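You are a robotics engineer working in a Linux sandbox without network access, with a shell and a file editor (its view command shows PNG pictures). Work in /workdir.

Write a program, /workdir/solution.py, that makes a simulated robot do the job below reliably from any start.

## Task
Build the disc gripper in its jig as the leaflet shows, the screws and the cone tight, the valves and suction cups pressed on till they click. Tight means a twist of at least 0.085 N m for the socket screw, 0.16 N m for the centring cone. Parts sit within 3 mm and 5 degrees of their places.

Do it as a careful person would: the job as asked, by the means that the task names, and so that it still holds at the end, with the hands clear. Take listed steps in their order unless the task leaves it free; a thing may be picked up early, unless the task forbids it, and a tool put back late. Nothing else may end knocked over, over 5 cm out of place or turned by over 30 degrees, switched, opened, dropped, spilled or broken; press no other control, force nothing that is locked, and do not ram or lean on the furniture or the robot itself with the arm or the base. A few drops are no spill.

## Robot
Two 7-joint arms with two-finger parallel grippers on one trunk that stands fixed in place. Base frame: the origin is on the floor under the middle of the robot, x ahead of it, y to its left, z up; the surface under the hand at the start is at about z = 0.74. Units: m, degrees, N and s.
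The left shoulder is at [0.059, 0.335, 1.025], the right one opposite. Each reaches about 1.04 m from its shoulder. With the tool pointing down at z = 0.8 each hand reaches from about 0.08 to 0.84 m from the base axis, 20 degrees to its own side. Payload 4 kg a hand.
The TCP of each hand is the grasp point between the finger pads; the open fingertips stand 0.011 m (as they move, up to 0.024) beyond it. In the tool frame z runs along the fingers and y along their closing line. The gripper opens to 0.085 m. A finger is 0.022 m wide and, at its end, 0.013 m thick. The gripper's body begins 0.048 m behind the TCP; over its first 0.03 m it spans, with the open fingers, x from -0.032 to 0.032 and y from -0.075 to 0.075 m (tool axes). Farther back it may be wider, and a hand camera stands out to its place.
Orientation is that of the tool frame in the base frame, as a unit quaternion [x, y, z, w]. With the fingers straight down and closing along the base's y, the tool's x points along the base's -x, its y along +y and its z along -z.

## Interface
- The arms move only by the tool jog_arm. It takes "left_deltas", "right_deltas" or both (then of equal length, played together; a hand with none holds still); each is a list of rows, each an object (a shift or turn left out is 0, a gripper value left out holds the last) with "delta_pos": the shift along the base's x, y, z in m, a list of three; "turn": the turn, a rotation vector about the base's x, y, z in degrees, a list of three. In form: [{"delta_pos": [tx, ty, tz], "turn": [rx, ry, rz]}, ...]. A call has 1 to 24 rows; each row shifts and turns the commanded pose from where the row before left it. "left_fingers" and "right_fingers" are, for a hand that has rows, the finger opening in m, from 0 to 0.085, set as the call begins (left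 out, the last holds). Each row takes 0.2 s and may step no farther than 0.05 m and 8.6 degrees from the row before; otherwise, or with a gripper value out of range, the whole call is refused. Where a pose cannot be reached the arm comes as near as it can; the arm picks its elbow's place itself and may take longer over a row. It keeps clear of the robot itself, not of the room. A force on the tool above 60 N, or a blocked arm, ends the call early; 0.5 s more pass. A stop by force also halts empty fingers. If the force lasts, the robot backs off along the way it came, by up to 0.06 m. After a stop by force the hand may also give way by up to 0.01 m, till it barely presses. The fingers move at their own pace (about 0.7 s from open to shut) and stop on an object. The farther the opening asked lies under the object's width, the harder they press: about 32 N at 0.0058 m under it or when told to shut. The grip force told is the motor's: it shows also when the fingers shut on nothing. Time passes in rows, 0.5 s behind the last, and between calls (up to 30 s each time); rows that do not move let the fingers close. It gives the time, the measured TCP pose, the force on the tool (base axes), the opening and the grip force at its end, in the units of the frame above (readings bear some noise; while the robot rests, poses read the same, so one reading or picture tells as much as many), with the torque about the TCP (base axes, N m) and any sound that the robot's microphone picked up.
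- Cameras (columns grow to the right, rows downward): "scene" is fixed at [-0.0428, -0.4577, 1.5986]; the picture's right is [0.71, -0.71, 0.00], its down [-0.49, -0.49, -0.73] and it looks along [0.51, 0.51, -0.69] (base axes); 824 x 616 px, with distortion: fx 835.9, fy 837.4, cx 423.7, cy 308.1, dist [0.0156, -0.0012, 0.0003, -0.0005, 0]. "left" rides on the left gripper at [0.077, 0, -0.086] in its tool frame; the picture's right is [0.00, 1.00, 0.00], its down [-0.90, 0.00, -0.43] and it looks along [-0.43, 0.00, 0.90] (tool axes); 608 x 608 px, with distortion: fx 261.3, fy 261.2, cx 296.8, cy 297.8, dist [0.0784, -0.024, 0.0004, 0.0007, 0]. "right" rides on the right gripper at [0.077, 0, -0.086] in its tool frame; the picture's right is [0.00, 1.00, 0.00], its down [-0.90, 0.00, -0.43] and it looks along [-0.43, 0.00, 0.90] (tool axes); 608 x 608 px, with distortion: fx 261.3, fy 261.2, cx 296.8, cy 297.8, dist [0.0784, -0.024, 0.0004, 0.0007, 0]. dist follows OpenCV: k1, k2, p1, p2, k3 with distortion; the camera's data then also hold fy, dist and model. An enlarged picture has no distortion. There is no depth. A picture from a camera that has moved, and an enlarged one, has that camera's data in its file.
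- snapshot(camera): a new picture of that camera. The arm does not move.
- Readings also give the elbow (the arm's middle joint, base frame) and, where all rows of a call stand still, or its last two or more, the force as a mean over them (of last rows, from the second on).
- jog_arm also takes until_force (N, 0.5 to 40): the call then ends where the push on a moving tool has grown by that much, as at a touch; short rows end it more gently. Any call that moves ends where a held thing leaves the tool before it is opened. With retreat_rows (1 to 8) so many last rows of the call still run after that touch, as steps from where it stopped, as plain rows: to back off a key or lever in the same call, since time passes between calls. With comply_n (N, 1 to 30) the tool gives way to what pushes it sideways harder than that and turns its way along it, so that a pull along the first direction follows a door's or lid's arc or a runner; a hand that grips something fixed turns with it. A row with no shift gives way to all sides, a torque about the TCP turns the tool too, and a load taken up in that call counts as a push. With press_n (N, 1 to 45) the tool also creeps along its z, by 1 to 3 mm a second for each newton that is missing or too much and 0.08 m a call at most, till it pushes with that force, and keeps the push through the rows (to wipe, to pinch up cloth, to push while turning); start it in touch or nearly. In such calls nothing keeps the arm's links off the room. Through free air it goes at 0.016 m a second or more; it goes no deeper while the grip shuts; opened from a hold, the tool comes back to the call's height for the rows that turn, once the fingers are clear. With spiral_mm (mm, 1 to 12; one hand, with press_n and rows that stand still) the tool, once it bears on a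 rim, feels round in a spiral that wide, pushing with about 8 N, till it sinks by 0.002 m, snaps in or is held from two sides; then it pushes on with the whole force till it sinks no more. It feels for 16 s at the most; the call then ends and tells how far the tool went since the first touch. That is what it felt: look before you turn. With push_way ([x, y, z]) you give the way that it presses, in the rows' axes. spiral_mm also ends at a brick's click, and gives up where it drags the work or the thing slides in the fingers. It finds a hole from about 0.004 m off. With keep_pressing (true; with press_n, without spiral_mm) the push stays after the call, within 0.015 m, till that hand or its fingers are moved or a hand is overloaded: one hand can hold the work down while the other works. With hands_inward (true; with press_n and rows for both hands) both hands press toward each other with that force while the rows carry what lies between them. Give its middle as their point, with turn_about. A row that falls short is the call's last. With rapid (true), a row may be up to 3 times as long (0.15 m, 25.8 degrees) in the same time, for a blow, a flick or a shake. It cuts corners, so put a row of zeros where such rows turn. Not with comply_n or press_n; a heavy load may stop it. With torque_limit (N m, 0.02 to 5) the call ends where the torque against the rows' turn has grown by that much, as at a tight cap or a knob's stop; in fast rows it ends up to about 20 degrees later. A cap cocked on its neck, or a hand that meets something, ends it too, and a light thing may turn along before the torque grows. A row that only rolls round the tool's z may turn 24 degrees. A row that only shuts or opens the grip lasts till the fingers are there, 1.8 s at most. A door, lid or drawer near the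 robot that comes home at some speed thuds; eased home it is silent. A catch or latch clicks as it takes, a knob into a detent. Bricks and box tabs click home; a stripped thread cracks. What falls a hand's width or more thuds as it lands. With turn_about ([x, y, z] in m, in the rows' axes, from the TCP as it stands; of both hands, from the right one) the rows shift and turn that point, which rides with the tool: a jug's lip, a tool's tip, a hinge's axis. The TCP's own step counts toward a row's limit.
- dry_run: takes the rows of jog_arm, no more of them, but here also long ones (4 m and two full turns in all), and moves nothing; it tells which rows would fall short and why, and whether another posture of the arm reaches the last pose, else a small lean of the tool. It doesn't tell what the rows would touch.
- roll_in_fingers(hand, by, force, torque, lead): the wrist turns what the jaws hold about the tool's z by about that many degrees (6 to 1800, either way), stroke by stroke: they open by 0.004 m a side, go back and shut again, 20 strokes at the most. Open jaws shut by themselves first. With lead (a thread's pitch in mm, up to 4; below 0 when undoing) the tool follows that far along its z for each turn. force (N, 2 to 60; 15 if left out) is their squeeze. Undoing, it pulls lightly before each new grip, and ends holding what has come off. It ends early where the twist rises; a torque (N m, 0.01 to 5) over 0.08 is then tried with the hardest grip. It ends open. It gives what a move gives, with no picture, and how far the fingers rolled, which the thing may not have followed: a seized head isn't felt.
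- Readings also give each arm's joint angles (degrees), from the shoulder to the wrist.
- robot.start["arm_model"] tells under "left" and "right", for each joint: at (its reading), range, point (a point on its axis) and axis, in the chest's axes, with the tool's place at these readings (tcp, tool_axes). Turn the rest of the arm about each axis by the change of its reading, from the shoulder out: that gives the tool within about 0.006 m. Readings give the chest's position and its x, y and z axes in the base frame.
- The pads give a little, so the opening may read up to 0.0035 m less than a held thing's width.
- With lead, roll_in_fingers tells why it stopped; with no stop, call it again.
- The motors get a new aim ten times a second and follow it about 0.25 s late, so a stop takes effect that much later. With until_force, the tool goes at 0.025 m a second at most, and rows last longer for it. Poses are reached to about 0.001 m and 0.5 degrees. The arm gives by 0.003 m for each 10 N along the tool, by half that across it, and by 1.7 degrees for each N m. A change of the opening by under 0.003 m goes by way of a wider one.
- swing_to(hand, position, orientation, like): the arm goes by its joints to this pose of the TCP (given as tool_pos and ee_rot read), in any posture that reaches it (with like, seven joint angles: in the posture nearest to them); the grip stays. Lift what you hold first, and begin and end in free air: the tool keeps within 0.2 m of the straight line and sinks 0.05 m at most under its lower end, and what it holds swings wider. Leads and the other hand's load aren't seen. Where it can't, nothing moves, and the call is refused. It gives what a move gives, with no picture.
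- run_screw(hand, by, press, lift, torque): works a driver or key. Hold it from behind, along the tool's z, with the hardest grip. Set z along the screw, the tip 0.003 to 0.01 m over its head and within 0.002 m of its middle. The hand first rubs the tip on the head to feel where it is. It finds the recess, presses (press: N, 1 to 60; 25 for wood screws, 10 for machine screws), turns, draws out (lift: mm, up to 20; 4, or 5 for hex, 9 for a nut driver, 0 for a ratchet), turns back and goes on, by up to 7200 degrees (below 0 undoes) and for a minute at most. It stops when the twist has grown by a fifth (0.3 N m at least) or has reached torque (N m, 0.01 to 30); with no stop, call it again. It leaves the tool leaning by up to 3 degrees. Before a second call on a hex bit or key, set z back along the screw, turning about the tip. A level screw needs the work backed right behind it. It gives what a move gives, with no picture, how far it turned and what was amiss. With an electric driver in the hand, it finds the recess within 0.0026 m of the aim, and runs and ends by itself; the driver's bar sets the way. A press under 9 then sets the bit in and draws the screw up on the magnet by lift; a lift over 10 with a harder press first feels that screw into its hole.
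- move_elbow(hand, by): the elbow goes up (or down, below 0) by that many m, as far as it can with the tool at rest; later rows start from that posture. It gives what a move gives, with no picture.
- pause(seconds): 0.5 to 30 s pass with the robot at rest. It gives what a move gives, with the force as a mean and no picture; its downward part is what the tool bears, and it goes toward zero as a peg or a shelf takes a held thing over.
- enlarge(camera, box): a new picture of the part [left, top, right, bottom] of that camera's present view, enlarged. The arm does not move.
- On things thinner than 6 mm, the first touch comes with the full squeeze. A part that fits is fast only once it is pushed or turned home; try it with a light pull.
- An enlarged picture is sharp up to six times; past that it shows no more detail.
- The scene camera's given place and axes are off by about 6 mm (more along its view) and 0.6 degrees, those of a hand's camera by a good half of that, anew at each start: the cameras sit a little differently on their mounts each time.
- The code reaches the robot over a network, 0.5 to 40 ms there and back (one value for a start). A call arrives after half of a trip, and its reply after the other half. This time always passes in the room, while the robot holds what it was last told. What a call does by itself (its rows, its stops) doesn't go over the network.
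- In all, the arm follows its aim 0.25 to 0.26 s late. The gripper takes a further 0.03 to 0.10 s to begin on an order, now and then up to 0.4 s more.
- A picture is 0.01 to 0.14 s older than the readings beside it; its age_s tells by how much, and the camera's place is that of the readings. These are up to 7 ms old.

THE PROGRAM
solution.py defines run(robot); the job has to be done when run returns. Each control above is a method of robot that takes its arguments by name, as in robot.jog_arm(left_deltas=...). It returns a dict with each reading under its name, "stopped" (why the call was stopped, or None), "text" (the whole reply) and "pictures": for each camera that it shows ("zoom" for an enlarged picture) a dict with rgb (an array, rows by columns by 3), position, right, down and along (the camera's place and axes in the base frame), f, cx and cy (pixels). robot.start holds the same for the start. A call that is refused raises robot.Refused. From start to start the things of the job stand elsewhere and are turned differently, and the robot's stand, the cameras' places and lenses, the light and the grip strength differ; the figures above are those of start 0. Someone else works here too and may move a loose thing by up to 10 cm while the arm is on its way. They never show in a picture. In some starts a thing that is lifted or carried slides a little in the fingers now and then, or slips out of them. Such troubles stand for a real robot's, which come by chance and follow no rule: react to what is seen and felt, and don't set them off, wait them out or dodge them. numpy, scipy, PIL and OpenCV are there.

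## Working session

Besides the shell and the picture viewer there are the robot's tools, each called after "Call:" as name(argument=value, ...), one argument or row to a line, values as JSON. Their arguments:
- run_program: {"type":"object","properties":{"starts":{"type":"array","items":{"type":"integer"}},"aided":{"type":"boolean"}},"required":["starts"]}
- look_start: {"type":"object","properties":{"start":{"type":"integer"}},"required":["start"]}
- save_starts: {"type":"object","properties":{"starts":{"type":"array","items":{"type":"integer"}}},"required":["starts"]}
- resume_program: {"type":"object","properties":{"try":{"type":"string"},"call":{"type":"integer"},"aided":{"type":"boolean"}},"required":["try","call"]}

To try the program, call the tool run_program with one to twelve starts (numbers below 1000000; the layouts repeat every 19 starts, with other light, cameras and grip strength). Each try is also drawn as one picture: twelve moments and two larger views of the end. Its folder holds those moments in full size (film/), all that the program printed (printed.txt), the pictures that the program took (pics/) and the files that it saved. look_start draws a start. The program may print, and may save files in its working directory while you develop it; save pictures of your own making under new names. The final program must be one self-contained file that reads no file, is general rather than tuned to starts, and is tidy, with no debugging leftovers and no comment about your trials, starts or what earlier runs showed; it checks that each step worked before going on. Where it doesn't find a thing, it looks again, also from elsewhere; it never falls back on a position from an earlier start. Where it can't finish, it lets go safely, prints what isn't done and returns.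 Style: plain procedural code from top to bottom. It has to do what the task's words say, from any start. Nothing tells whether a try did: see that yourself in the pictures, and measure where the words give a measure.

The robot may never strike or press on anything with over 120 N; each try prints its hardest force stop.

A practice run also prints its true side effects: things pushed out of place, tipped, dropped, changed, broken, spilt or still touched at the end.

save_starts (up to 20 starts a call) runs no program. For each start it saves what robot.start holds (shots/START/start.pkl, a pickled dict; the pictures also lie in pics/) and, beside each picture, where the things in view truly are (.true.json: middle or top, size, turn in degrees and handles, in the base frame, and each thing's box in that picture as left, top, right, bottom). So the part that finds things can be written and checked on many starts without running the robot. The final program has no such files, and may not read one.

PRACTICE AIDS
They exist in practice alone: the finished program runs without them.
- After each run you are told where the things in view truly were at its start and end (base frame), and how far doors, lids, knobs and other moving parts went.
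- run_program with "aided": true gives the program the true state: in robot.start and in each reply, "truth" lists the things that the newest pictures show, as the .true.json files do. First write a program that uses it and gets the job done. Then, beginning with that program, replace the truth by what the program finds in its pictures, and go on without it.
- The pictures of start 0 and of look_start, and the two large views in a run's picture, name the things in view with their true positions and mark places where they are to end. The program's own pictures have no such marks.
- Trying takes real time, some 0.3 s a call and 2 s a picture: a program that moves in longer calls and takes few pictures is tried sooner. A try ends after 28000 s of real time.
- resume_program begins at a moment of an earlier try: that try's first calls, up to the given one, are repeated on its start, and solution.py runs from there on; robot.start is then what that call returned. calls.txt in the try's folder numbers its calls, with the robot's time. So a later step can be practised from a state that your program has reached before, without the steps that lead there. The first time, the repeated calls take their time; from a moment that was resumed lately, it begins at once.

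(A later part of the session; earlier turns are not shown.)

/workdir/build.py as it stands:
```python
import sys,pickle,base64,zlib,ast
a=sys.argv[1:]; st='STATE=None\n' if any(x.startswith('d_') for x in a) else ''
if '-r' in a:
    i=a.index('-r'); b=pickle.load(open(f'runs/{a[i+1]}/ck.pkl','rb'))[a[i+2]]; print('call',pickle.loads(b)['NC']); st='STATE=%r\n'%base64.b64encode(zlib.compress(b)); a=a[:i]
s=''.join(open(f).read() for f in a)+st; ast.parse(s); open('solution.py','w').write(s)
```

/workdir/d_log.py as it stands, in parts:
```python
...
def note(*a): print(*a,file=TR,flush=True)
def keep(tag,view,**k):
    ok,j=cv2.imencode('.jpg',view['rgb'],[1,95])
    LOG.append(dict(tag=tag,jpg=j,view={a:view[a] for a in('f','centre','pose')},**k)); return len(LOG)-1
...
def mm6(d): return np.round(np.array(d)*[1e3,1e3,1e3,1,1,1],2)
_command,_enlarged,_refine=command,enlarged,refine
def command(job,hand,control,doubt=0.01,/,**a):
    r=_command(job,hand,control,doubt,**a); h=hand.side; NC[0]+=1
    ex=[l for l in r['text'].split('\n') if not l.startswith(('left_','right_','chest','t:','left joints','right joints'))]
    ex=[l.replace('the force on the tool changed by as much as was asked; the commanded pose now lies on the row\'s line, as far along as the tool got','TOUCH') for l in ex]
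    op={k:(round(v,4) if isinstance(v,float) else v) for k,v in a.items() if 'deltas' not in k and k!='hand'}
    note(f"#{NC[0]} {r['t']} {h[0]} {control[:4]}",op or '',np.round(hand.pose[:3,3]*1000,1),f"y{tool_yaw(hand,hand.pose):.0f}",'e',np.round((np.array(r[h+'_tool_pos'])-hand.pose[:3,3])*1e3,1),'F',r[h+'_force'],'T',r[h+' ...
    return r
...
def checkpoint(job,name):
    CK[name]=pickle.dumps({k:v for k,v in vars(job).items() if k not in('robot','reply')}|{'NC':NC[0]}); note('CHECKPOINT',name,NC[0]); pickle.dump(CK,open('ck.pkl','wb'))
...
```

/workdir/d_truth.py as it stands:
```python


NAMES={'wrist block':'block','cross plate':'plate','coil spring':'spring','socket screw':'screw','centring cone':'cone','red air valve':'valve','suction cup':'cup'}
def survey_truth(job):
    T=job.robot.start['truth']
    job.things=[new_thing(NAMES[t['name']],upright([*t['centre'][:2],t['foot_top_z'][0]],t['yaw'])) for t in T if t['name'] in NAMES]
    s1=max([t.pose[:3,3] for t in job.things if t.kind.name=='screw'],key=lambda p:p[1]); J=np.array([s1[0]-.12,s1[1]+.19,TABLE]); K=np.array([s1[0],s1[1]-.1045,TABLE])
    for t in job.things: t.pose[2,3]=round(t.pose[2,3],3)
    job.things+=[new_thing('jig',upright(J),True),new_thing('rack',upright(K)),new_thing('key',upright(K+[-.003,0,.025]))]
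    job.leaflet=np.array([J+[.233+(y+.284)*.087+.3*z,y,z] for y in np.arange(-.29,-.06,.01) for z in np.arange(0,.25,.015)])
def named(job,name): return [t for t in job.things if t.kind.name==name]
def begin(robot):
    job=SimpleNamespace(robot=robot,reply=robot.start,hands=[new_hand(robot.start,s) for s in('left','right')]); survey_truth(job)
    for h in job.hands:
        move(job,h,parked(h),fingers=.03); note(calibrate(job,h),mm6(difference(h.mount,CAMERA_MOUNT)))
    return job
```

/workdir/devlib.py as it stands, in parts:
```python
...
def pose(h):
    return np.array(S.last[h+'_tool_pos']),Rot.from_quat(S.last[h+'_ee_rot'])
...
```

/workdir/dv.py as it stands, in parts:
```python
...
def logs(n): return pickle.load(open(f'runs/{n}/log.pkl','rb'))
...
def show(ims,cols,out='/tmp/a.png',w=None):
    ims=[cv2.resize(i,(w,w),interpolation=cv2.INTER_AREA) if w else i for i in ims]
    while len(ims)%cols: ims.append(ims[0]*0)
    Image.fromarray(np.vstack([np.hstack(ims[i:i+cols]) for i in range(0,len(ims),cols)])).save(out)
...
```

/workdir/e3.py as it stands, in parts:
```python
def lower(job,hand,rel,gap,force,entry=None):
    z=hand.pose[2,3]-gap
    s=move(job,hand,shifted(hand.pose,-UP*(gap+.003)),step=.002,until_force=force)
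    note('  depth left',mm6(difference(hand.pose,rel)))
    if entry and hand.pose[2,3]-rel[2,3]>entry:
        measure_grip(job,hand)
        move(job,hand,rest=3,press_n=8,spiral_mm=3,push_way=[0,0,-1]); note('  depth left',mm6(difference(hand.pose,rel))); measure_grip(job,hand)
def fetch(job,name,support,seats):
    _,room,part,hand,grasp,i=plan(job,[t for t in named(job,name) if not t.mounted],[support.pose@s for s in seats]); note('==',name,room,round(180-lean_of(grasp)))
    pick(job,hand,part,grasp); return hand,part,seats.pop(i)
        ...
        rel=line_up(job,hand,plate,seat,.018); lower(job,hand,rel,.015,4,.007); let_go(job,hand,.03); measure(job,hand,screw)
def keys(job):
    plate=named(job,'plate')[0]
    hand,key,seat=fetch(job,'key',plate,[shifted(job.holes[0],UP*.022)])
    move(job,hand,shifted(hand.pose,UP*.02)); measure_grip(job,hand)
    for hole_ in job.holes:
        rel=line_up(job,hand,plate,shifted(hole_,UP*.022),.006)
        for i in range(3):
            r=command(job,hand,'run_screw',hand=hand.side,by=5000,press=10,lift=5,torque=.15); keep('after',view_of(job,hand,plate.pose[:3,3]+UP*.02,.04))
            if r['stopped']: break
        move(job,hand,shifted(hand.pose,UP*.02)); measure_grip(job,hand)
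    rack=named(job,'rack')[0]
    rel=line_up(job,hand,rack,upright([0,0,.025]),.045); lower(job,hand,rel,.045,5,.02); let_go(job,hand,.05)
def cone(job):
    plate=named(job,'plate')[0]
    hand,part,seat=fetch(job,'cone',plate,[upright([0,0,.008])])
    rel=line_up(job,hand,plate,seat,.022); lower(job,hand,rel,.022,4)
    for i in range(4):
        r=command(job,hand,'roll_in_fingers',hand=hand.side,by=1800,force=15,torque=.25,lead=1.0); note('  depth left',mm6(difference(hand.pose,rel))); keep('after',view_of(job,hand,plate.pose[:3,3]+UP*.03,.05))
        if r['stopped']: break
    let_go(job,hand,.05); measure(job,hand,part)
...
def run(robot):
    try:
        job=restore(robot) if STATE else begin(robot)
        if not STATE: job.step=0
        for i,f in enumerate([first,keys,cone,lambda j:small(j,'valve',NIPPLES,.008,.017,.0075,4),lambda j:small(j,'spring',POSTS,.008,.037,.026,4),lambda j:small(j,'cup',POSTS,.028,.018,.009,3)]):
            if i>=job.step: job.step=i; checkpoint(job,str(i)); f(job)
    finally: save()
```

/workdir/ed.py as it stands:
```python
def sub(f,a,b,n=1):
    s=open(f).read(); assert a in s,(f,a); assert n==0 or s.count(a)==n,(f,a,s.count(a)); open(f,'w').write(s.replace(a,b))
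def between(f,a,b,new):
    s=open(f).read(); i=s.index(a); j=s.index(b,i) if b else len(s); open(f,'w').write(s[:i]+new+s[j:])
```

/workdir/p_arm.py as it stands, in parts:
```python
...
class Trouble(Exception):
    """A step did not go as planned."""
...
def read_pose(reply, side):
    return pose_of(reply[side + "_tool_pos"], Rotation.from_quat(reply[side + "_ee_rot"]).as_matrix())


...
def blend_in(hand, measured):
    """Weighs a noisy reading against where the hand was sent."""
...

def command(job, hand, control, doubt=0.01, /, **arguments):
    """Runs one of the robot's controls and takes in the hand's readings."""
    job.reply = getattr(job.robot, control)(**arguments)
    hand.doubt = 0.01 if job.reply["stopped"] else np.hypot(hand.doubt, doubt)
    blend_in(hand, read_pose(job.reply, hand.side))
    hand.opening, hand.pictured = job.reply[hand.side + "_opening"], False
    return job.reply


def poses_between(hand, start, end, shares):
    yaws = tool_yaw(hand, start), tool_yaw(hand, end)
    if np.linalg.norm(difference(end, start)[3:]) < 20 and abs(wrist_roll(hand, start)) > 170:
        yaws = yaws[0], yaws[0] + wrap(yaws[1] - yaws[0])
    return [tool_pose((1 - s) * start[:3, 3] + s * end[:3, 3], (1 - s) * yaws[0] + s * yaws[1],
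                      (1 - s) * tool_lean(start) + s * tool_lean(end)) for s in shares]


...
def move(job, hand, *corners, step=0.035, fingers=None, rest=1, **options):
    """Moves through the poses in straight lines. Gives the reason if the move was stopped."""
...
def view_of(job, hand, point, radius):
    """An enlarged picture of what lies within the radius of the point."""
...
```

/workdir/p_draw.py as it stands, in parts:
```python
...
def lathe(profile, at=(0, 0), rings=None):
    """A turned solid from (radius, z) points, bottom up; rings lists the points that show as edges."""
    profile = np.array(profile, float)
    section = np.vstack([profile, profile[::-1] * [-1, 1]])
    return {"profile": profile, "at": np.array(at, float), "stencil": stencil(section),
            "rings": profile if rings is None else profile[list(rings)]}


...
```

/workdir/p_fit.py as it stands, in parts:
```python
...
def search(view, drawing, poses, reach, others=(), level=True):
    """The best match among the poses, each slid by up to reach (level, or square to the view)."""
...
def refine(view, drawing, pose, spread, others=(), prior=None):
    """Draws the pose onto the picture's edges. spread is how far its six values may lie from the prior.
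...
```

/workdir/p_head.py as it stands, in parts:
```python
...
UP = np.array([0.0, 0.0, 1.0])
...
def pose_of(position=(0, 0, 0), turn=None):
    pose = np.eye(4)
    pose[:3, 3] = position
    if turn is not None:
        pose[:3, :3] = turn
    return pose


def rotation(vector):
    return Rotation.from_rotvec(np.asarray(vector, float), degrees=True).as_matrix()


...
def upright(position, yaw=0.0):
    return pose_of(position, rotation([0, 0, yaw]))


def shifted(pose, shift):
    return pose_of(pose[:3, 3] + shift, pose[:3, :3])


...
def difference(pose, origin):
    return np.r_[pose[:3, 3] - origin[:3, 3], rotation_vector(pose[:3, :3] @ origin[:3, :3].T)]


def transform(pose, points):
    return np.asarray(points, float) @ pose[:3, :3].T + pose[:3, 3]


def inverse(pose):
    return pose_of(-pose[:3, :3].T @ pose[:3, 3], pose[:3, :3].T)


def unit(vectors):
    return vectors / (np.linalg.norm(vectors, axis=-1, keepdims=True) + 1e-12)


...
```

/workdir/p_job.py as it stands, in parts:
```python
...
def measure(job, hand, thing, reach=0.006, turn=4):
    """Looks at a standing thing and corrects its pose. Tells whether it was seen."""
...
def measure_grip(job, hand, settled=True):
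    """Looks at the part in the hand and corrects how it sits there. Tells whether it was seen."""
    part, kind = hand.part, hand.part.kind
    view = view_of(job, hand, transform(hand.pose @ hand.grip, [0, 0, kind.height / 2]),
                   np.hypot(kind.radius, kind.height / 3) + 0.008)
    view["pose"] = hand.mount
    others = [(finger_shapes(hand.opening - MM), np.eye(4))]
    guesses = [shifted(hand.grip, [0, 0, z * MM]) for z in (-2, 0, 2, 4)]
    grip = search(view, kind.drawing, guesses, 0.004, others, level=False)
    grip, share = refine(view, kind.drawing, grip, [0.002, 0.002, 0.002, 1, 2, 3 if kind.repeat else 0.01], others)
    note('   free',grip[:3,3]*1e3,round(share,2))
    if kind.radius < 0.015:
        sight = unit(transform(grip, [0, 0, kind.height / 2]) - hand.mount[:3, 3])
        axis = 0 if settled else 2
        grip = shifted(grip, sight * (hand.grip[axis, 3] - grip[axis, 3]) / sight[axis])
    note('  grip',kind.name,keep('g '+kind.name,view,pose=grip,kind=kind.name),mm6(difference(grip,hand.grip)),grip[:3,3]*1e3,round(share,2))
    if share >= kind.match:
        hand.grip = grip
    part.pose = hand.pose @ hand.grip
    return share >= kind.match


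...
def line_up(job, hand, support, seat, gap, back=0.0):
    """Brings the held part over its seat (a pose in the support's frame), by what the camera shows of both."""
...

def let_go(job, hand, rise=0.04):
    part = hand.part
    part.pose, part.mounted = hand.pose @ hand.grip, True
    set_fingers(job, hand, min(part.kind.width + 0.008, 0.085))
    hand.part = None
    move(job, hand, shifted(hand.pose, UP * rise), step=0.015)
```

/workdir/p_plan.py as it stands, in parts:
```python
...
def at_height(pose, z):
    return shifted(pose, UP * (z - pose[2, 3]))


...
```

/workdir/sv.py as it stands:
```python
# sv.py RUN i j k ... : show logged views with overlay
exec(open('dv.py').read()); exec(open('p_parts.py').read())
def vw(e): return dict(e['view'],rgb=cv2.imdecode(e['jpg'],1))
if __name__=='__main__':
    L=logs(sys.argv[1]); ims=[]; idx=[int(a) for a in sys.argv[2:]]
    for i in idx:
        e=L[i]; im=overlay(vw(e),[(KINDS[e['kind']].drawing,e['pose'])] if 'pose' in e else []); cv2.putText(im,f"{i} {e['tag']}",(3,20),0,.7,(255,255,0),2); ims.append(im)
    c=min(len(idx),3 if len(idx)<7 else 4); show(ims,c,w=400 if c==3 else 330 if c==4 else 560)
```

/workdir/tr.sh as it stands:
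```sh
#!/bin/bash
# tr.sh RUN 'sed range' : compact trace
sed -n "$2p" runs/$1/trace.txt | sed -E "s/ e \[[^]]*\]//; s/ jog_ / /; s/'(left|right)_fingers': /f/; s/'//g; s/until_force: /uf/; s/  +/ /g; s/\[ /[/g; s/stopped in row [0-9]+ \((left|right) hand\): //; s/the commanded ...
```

View /tmp/a.png

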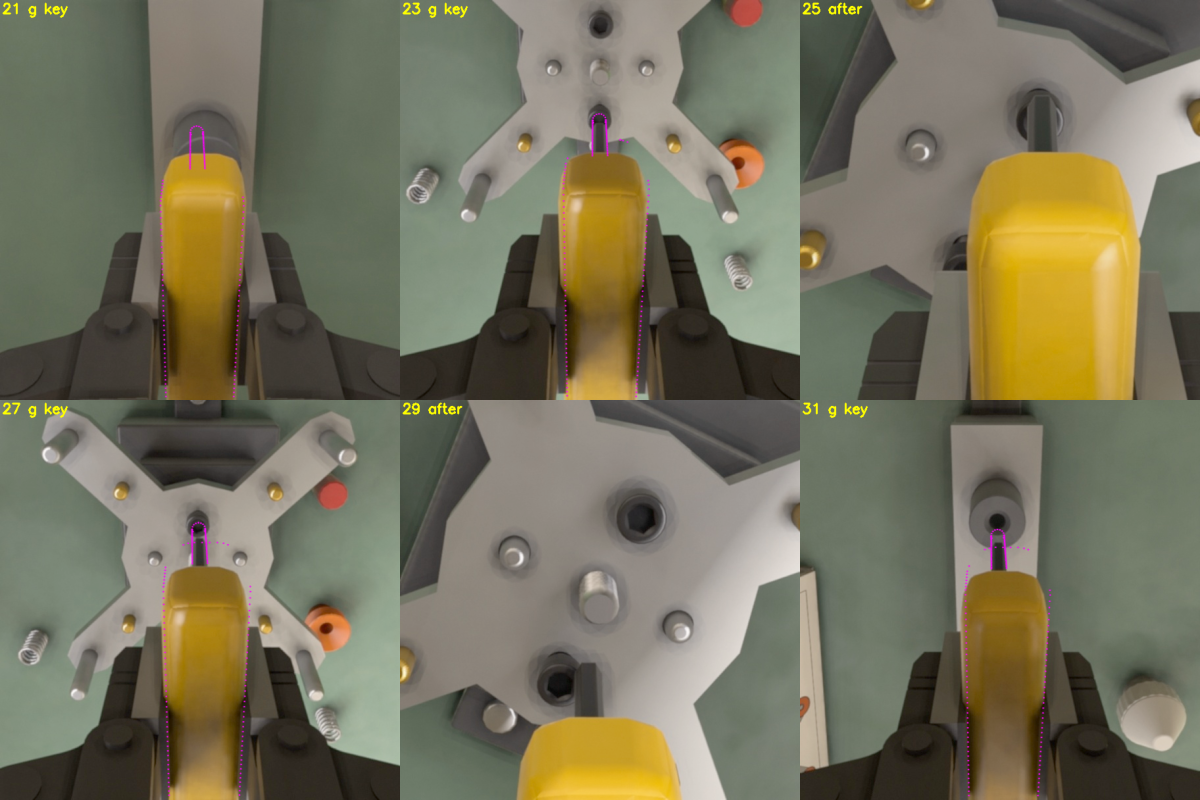

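```bash
cd /workdir
python3 - <<'E'
from ed import *
sub('p_parts.py','BLOCK = ','KEY_TIP = [lathe([(2.6, 0.5), (2.6, 16)], rings=[0])]\nBLOCK = ')
between('p_arm.py','def command(','def poses_between','''def command(job, hand, control, doubt=0.01, /, **arguments):
    """Runs one of the robot's controls and takes in the hand's readings."""
    job.reply = getattr(job.robot, control)(**arguments)
    reading = read_pose(job.reply, hand.side)
    if job.reply["stopped"] and "until_force" in arguments:
        hand.pose = shifted(hand.pose, UP * (reading[2, 3] - hand.pose[2, 3]))
    hand.doubt = np.hypot(hand.doubt, doubt)
    blend_in(hand, reading)
    hand.opening, hand.pictured = job.reply[hand.side + "_opening"], False
    return job.reply


''')
sub('p_job.py','''    part, kind = hand.part, hand.part.kind
    view = view_of(job, hand, transform(hand.pose @ hand.grip''','''    part, kind = hand.part, hand.part.kind
    if kind.name == "key":
        return True
    view = view_of(job, hand, transform(hand.pose @ hand.grip''')
sub('p_job.py','def let_go','''def find_key_tip(job, hand, support, spot):
    """Sets the key's tip lightly on a bare spot of the support, and reads from a picture where it is in the hand."""
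    line_up(job, hand, support, upright(spot), 0.012)
    if not move(job, hand, shifted(hand.pose, -UP * 0.022), step=0.001, until_force=3):
        raise Trouble("the key's tip touches nothing")
    if not measure(job, hand, support):
        raise Trouble(f"the {support.kind.name} is not seen")
    guess = at_height(hand.pose @ hand.grip, transform(support.pose, spot)[2])
    view = view_of(job, hand, guess[:3, 3], 0.02)
    seen, share = refine(view, KEY_TIP, search(view, KEY_TIP, [guess], 0.008), [0.001, 0.001, 1e-5, 1, 1, 0.01])
    tip = transform(inverse(hand.pose), seen[:3, 3])
    note('  tip',keep('tip',view,pose=seen,kind='key'),tip*1e3,share)
    move(job, hand, shifted(hand.pose, UP * 0.022), step=0.01)
    if share < 0.6:
        raise Trouble("the key's tip is not seen")
    axis = unit(np.array([0, 0, tip[2] - 0.107]) - tip)
    hand.grip = pose_of(tip, rotation(np.degrees(np.cross(hand.grip[:3, 2], axis))) @ hand.grip[:3, :3])


def let_go''')
between('e3.py','def keys(job)','def cone','''def keys(job):
    plate=named(job,'plate')[0]
    hand,key,seat=fetch(job,'key',plate,[shifted(job.holes[0],UP*.022)])
    move(job,hand,shifted(hand.pose,UP*.02))
    for hole_ in job.holes:
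        find_key_tip(job,hand,plate,rotation([0,0,45])@unit(hole_[:3,3]*[1,1,0])*.027+UP*.008)
        rel=line_up(job,hand,plate,shifted(hole_,UP*.022),.006)
        for i in range(4):
            r=command(job,hand,'run_screw',hand=hand.side,by=5000,press=10,lift=5,torque=.15); note('  depth left',mm6(difference(hand.pose,rel))); keep('after',view_of(job,hand,plate.pose[:3,3]+UP*.02,.04))
            if r['stopped']: break
        move(job,hand,shifted(hand.pose,UP*.02))
    rack=named(job,'rack')[0]
    find_key_tip(job,hand,rack,np.array([0,.032,.033]))
    rel=line_up(job,hand,rack,upright([0,0,.025]),.045); lower(job,hand,rel,.045,5,.02); let_go(job,hand,.05); measure(job,hand,key)
''')
sub('e3.py','''            if i>=job.step: job.step=i; checkpoint(job,str(i)); f(job)''','''            if i>=job.step: job.step=i; checkpoint(job,str(i)); f(job)
            if i==1: break''')
E
python3 build.py p_head.py p_draw.py p_parts.py p_fit.py p_arm.py d_log.py p_plan.py p_job.py d_truth.py e3.py -r 015_start10 1; grep CHECK runs/015_start10/trace.txt; python3 - <<'E'
import re,numpy as np
E=np.array([[float(x) for x in m.split()] for m in re.findall(r' e \[([^\]]*)\]',open('runs/015_start10/trace.txt').read())]); print(E.std(0),np.percentile(abs(E),[50,90,99],axis=0))
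E
```

```text
call 73
CHECKPOINT 0 6
CHECKPOINT 1 73
CHECKPOINT 2 112
CHECKPOINT 3 137
CHECKPOINT 4 223
CHECKPOINT 5 294
[0.5956661  0.55810239 0.77992568] [[0.2   0.2   0.2  ]
 [1.1   0.87  1.2  ]
 [1.7   2.097 3.094]]
```

Call:
resume_program(
  try="015_start10",
  call=73,
  aided=true,
)

```text
start 10: the program crashed; ended at 335 s after 32 calls; force stops 0; side effects: grip key is still touched; picture: runs/016_start10/film.png
truly, at the start (base frame, m): wrist block middle [0.476, 0.162, 0.765], turned -93.0 degrees; cross plate middle [0.592, -0.03, 0.759], turned 10.0 degrees; coil spring middle [0.379, 0.167, 0.751], turned 126.0 degrees; coil spring middle [0.569, 0.106, 0.751], turned 91.0 degrees; coil spring middle [0.45, -0.183, 0.751], turned 14.0 degrees; coil spring middle [0.357, -0.048, 0.751], turned -161.0 degrees; socket screw middle [0.588, -0.17, 0.775], turned -90.0 degrees; socket screw middle [0.588, -0.21, 0.775], turned -90.0 degrees; centring cone middle [0.497, -0.145, 0.764], turned 86.0 degrees; red air valve middle [0.442, 0.311, 0.752], turned -28.0 degrees; red air valve middle [0.398, 0.005, 0.752], turned -98.0 degrees; red air valve middle [0.511, 0.254, 0.752], turned 5.0 degrees; red air valve middle [0.315, 0.116, 0.752], turned 109.0 degrees; suction cup middle [0.341, -0.169, 0.751], turned -125.0 degrees; suction cup middle [0.39, 0.089, 0.751], turned -171.0 degrees; suction cup middle [0.397, -0.174, 0.751], turned -63.0 degrees
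truly, at the end (base frame, m): wrist block middle [0.468, 0.02, 0.79], turned -90.0 degrees; cross plate middle [0.468, 0.02, 0.822], turned 0.0 degrees; coil spring middle [0.379, 0.167, 0.751], turned 126.0 degrees; coil spring middle [0.569, 0.106, 0.751], turned 91.0 degrees; coil spring middle [0.45, -0.183, 0.751], turned 14.0 degrees; coil spring middle [0.357, -0.048, 0.751], turned -161.0 degrees; socket screw middle [0.468, 0.001, 0.811], turned -77.0 degrees; socket screw middle [0.468, 0.039, 0.805], turned 112.0 degrees; centring cone middle [0.497, -0.145, 0.764], turned 86.0 degrees; red air valve middle [0.442, 0.311, 0.752], turned -28.0 degrees; red air valve middle [0.398, 0.005, 0.752], turned -98.0 degrees; red air valve middle [0.511, 0.254, 0.752], turned 5.0 degrees; red air valve middle [0.315, 0.116, 0.752], turned 109.0 degrees; suction cup middle [0.341, -0.169, 0.751], turned -125.0 degrees; suction cup middle [0.39, 0.089, 0.751], turned -171.0 degrees; suction cup middle [0.397, -0.174, 0.751], turned -63.0 degrees
Traceback (most recent call last):
  File "solution.py", line 940, in run
    if i>=job.step: job.step=i; checkpoint(job,str(i)); f(job)
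                                                        ~^^^^^
  File "solution.py", line 910, in keys
    find_key_tip(job,hand,plate,rotation([0,0,45])@unit(hole_[:3,3]*[1,1,0])*.027+UP*.008)
    ~~~~~~~~~~~~^^^^^^^^^^^^^^^^^^^^^^^^^^^^^^^^^^^^^^^^^^^^^^^^^^^^^^^^^^^^^^^^^^^^^^^^^^
  File "solution.py", line 857, in find_key_tip
    raise Trouble("the key's tip is not seen")
<run_path>.Trouble: the key's tip is not seen
```

```bash
cd /workdir; W=330 ./tr.sh 016_start10 '/== key/,$' T | grep -v "^#.*F.*o [0-9.]* [0-9.]* *$"; python3 sv.py 016_start10 3 5 6 7 9
```

```text
== key 0.047040154428791156 0
 measure key 0 [-0.78 -0.62 -1.78 0.03 -0.01 -0.06] [584.22 -275.12 763.22] 0.95
 measure plate 1 [-1.37 -0.76 0.54 0.06 -0.01 -0.12] [467.4 20.6 802.1] 0.67
#85 167.2 r {uf3} [448.3 39.8 916.8] y-90 F [1.1, -1.2, 0.4] T [-0.01, 0.01, 0.01] o 0.0158 38.8 [TOUCH]
 measure plate 2 [0.27 -0.08 0.33 0.17 0.01 0.02] [467.67 20.51 802.43] 0.65
 tip 3 [-1.23 0.61 106.32] 0.8289473684210527
 measure plate 4 [0.71 -0.23 -0.36 -0.04 -0.03 -0.04] [468.38 20.28 802.07] 0.69
#92 240.1 r run_ {by: 5000, press: 10, lift: 5, torque: 0.15} [467.7 36.5 928.6] y47 F [-0.4, 0.2, -0.4] T [-0.02, -0.02, 0.01] o 0.0158 38.9 [turned: 694.0]
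 depth left [-0.61 -2.52 1.18 1.22 -0.85 137.37]
#94 287.4 r run_ {by: 5000, press: 10, lift: 5, torque: 0.15} [467.8 37.1 926.7] y60 F [0.1, 0.6, -0.1] T [0.01, 0.01, -0.01] o 0.0158 38.9 [turned: 908.0]
 depth left [-0.52 -1.94 -0.73 0.85 -1.22 149.67]
#96 317.9 r run_ {by: 5000, press: 10, lift: 5, torque: 0.15} [469.1 38.3 918.5] y-253 F [0.5, 0.7, -0.3] T [0.02, -0.03, 0.04] o 0.0158 39.2 [turned: 542.0, stopped: the twist has grown]
 depth left [0.78 -0.74 -8.9 -0.21 1.62 -162.41]
 measure plate 8 [-0.08 0.33 0.41 -0.07 0.02 0.38] [468.3 20.61 802.47] 0.7
#102 329.8 r {uf3} [487.4 1.5 915.8] y-270 F [0.1, 0.2, 1.1] T [0.0, 0.01, 0.03] o 0.0158 38.5 [TOUCH]
 measure plate 9 [-0.29 -0.48 -1.18 -0.09 -0.02 0.27] [468.02 20.13 801.3 ] 0.69
 tip 10 [-1.24 0.24 106.46] 0.5526315789473685
```

View /tmp/a.png

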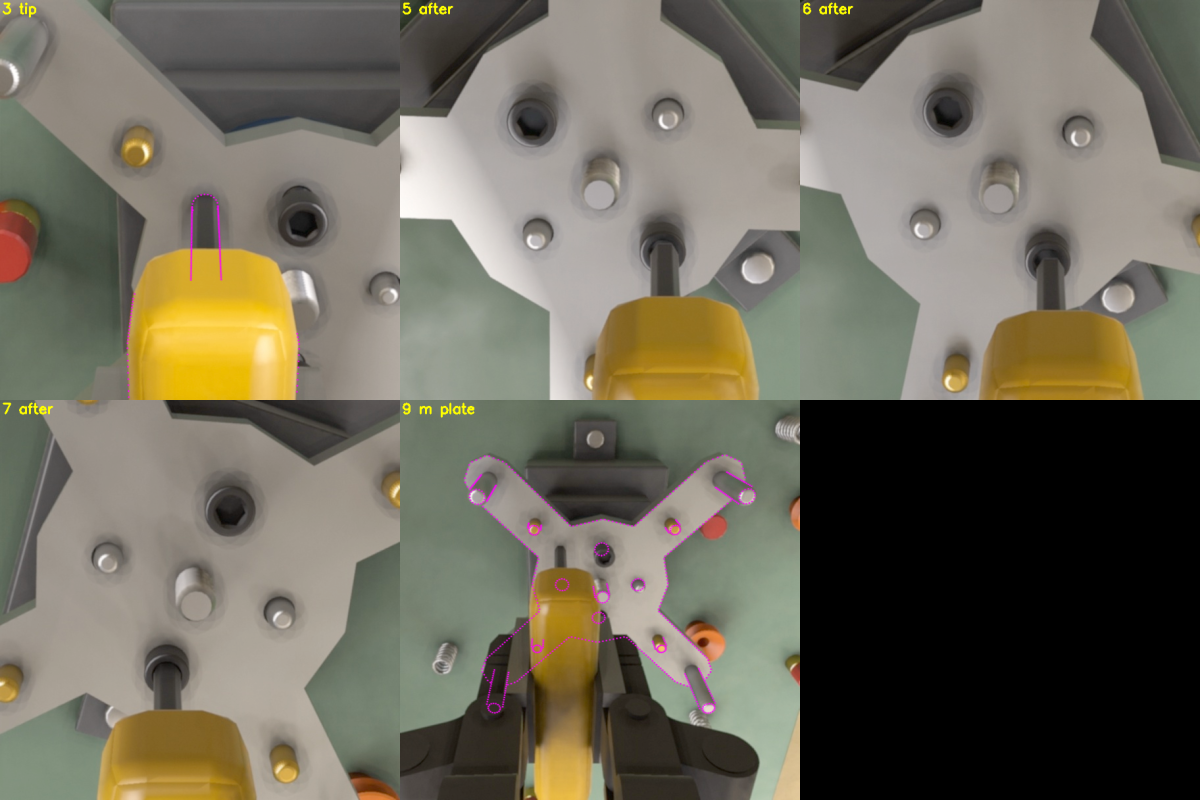

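```bash
cd /workdir
python3 - <<'E'
exec(open('dv.py').read())
ims=[]
for s,ii in((0,(2,4)),(5,(7,9)),(9,(6,8)),(23,(1,10))):
    L=[e for e in logs(f'008_start{s}') if e['tag']=='survey']; ims+=[L[i]['cam']['rgb'] for i in ii]
show(ims,4,w=400)
E
```

```text
(no output)
```

View /tmp/a.png

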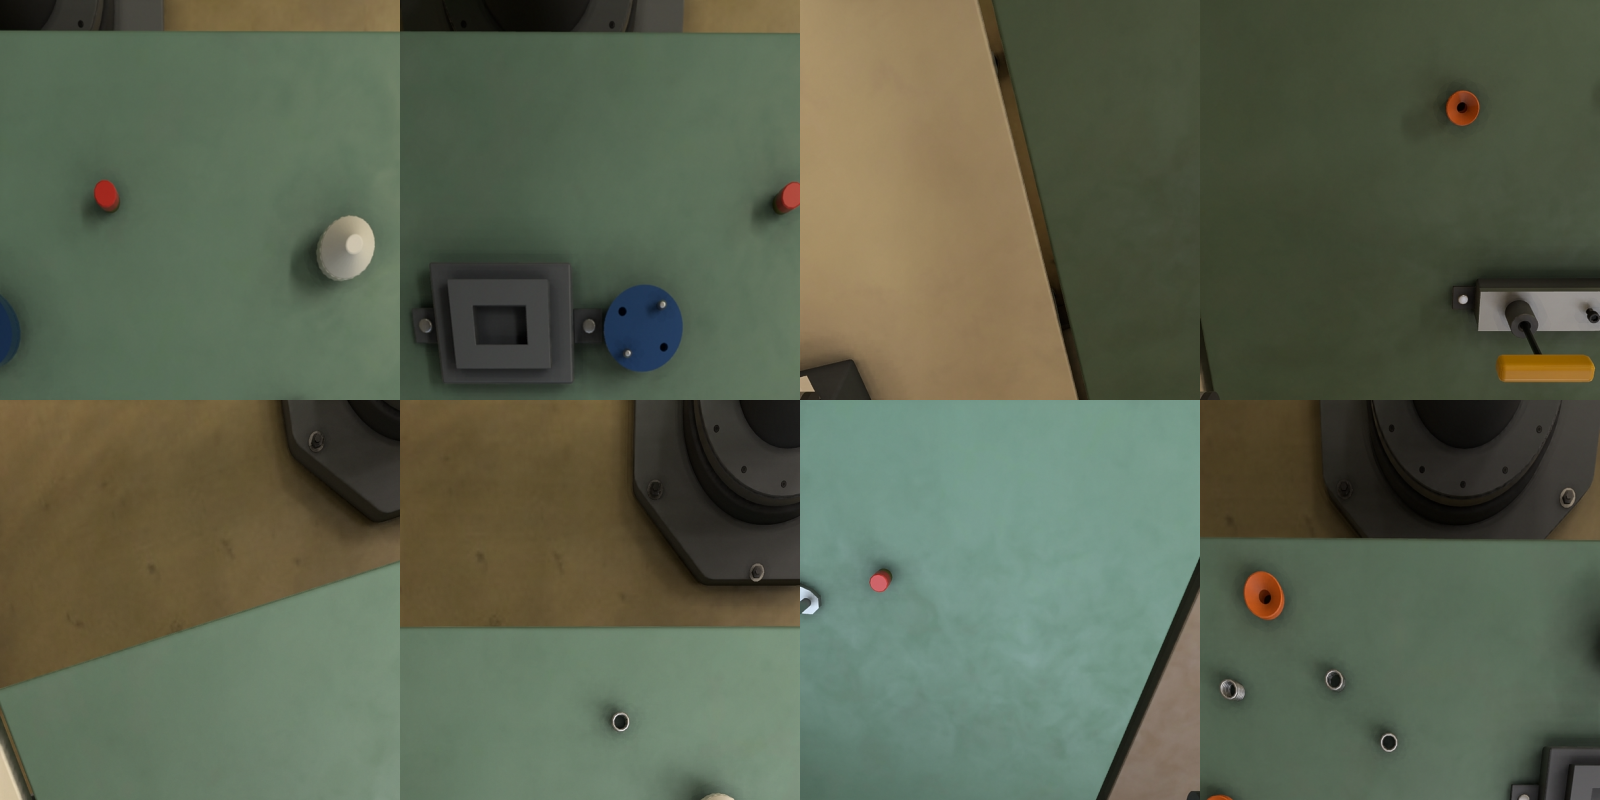

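```bash
cd /workdir && ls && wc -l p_*.py d_*.py e3.py && cat p_head.py p_draw.py p_parts.py
```

```text
ba.py
build.py
d_log.py
d_truth.py
devlib.py
dv.py
e0.py
e1.py
e2.py
e3.py
ed.py
ml.py
mont.py
p_arm.py
p_draw.py
p_fit.py
p_head.py
p_job.py
p_parts.py
p_plan.py
pics
runs
shots
solution.py
start0
sv.py
tr.sh
vt.py
  165 p_arm.py
   58 p_draw.py
  185 p_fit.py
   74 p_head.py
  180 p_job.py
   44 p_parts.py
  131 p_plan.py
   30 d_log.py
   16 d_truth.py
   59 e3.py
  942 total
"""Builds the disc gripper in its jig with two arms and their hand cameras.

Lengths are in metres and angles in degrees, except in the part drawings, which are in millimetres.
A pose is a 4 x 4 matrix in the base frame.
"""
from types import SimpleNamespace

import cv2
import numpy as np
from scipy import ndimage
from scipy.spatial.transform import Rotation

MM = 0.001
UP = np.array([0.0, 0.0, 1.0])


# ---------------------------------------------------------------- poses

def pose_of(position=(0, 0, 0), turn=None):
    pose = np.eye(4)
    pose[:3, 3] = position
    if turn is not None:
        pose[:3, :3] = turn
    return pose


def rotation(vector):
    return Rotation.from_rotvec(np.asarray(vector, float), degrees=True).as_matrix()


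def rotation_vector(turn):
    return Rotation.from_matrix(turn).as_rotvec(degrees=True)


def upright(position, yaw=0.0):
    return pose_of(position, rotation([0, 0, yaw]))


def shifted(pose, shift):
    return pose_of(pose[:3, 3] + shift, pose[:3, :3])


def nudged(pose, change):
    """The pose shifted by change[:3] and turned about its own origin by change[3:]."""
    return pose_of(pose[:3, 3] + change[:3], rotation(change[3:]) @ pose[:3, :3])


def difference(pose, origin):
    return np.r_[pose[:3, 3] - origin[:3, 3], rotation_vector(pose[:3, :3] @ origin[:3, :3].T)]


def transform(pose, points):
    return np.asarray(points, float) @ pose[:3, :3].T + pose[:3, 3]


def inverse(pose):
    return pose_of(-pose[:3, :3].T @ pose[:3, 3], pose[:3, :3].T)


def unit(vectors):
    return vectors / (np.linalg.norm(vectors, axis=-1, keepdims=True) + 1e-12)


def wrap(angle, period=360.0):
    return (angle + period / 2) % period - period / 2


def yaw_of(pose):
    return np.degrees(np.arctan2(-pose[0, 1], pose[1, 1]))


def lean_of(pose):
    return np.degrees(np.arccos(np.clip(pose[2, 2], -1, 1)))


# ---------------------------------------------------------------- drawings of the parts (mm)

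def stencil(polygon):
    """A raster of the polygon's inside, for quick tests of what a solid hides."""
    polygon = np.asarray(polygon, float)
    cell = max(0.1, np.ptp(polygon, axis=0).max() / 600)
    low = polygon.min(0) - 3 * cell
    width, height = (np.ptp(polygon, axis=0) / cell).astype(int) + 7
    mask = np.zeros((height, width), np.uint8)
    cv2.fillPoly(mask, [np.round((polygon - low) / cell).astype(np.int32)], 1)
    return cv2.erode(mask, np.ones((5, 5), np.uint8)) > 0, low, cell


def lathe(profile, at=(0, 0), rings=None):
    """A turned solid from (radius, z) points, bottom up; rings lists the points that show as edges."""
    profile = np.array(profile, float)
    section = np.vstack([profile, profile[::-1] * [-1, 1]])
    return {"profile": profile, "at": np.array(at, float), "stencil": stencil(section),
            "rings": profile if rings is None else profile[list(rings)]}


def prism(corners, bottom, top, edges="top bottom sides"):
    return {"corners": np.array(corners, float), "bottom": bottom, "top": top, "edges": edges,
            "stencil": stencil(corners)}


def oblong(size_x, size_y, at=(0, 0)):
    return np.array([(1, 1), (-1, 1), (-1, -1), (1, -1)]) * [size_x / 2, size_y / 2] + at


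def hole(radius, z, at=(0, 0)):
    return {"rings": np.array([(radius, z)], float), "at": np.array(at, float)}


def pocket(corners, z):
    return {"corners": np.array(corners, float), "bottom": z, "top": z, "edges": "top"}


def spokes(radius, first=0, count=4):
    angles = np.radians(first + np.arange(count) * 360 / count)
    return radius * np.stack([np.cos(angles), np.sin(angles)], 1)


def peg(radius, bottom, top, at, chamfer=1.0):
    return lathe([(radius, bottom), (radius, top - chamfer), (radius - chamfer, top)], at, rings=[2])



def strokes(*ends):
    return {"lines": [(np.array(a, float), np.array(b, float)) for a, b in ends]}


def rounded_box(size, middle, radius):
    """A box with rounded edges, of which only the outline shows."""
    signs = np.array([(x, y, z) for x in (-1, 1) for y in (-1, 1) for z in (-1, 1)])
    bulges = radius * unit(np.array([(x, y, z) for x in (0, 1) for y in (0, 1) for z in (0, 1)][1:], float))
    return {"hull": (signs[:, None] * (np.array(size) / 2 - radius + bulges)).reshape(-1, 3) + middle}


JIG = [pocket(oblong(25.1, 37.1), 41), prism(oblong(56.2, 68.3), 26, 41, "top"),
       prism(oblong(78.3, 98.2), 0, 26, "top"), prism(oblong(23.3, 145.9), 0, 7.2, "top"),
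       hole(4.4, 10.1, (0, 62)), hole(4.4, 10.1, (0, -62))]
RACK = [lathe([(11.2, 33), (11.2, 59.6)]), hole(4.5, 59.6), prism(oblong(40, 162, (0, 45.5)), 0, 33, "top")]
KEY = [rounded_box((16, 70, 20), (0, 0, 107), 5), prism(oblong(15, 68), 98, 116, ""),
       lathe([(2.6, 0.6), (2.6, 97)], rings=[0])]
KEY_TIP = [lathe([(2.6, 0.5), (2.6, 16)], rings=[0])]
BLOCK = ([lathe([(28.05, 17.8), (28.05, 38)]), prism(oblong(36, 24), 0, 16, "")]
         + [peg(3, 38, 50.4, at, 1.07) for at in spokes(19.05, 90, 2)]
         + [hole(2.93, 38, at) for at in spokes(19.05, 0, 2)])
PLATE_OUTLINE = [rotation([0, 0, 45 + 90 * quarter])[:2, :2] @ corner for quarter in range(4)
                 for corner in [(24.05, -24.05), (32, -11.05), (74, -11.05), (81.8, -7.8), (85, 0), (81.8, 7.8),
                                (74, 11.05), (32, 11.05)]]
NIPPLES, POSTS = spokes(45, 45), spokes(74, 45)
PLATE = ([prism(PLATE_OUTLINE, 0, 8, "top"), peg(3.45, 8, 21.8, (0, 0), 0.5)] + [hole(3.27, 8, at) for at in spokes(19)]
         + [peg(2.93, 8, 17.5, at, 0.7) for at in NIPPLES] + [peg(3.95, 8, 38.4, at) for at in POSTS])
SCREW = [lathe([(3.05, 0), (3.05, 15.86), (4.88, 15.86), (4.88, 21.5), (4.63, 21.9)], rings=[2, 4]), hole(3.28, 21.9)]
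CONE = [lathe([(11, 0), (11, 17.8), (18.78, 17.8), (18.78, 30), (18.16, 31.1), (5.47, 48.55)], rings=[2, 4, 5])]
VALVE = [lathe([(7, 1), (7, 10.85), (7.53, 11.15), (7.53, 23.2), (6.76, 24.4)], rings=[0, 2, 4])]
SPRING = [lathe([(6.6, 1.5), (6.6, 21.35)]), hole(5.12, 21.65)]
CUP = [lathe([(8, 0), (8, 9.5), (12.53, 12.5), (8.3, 16.3), (13, 21.95), (12.7, 22.4), (5.2, 16.25)], rings=[0, 2, 4]),
       hole(4.2, 16.55)]


def kind_of(name, drawing, radius, height, width=0, hold=0, repeat=0, match=0.6):
    """width: across the grip; hold: the TCP's height over the foot; repeat: the turn after which it looks the same
    (0 if round); match: the share of its edges that a picture must show for it to count as seen."""
    return SimpleNamespace(name=name, drawing=drawing, radius=radius * MM, height=height * MM, width=width * MM,
                           hold=hold * MM, repeat=repeat, match=match)


KINDS = {kind.name: kind for kind in [
    kind_of("jig", JIG, 75, 40, repeat=180, match=0.5),
    kind_of("rack", RACK, 60, 60, repeat=360, match=0.5),
    kind_of("key", KEY, 36, 117, 16, 105, 180, 0.3),
    kind_of("block", BLOCK, 28, 50, 56, 41, 180),
    kind_of("plate", PLATE, 85, 38, 68, 19.5, 90),
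    kind_of("screw", SCREW, 5, 22, 10, 36),
    kind_of("cone", CONE, 19, 48, 37, 36, match=0.5),
    kind_of("valve", VALVE, 7.5, 24, 14.8, 29),
    kind_of("spring", SPRING, 7, 22, 13.7, 28, match=0.33),
    kind_of("cup", CUP, 13, 22, 25, 29)]}
```

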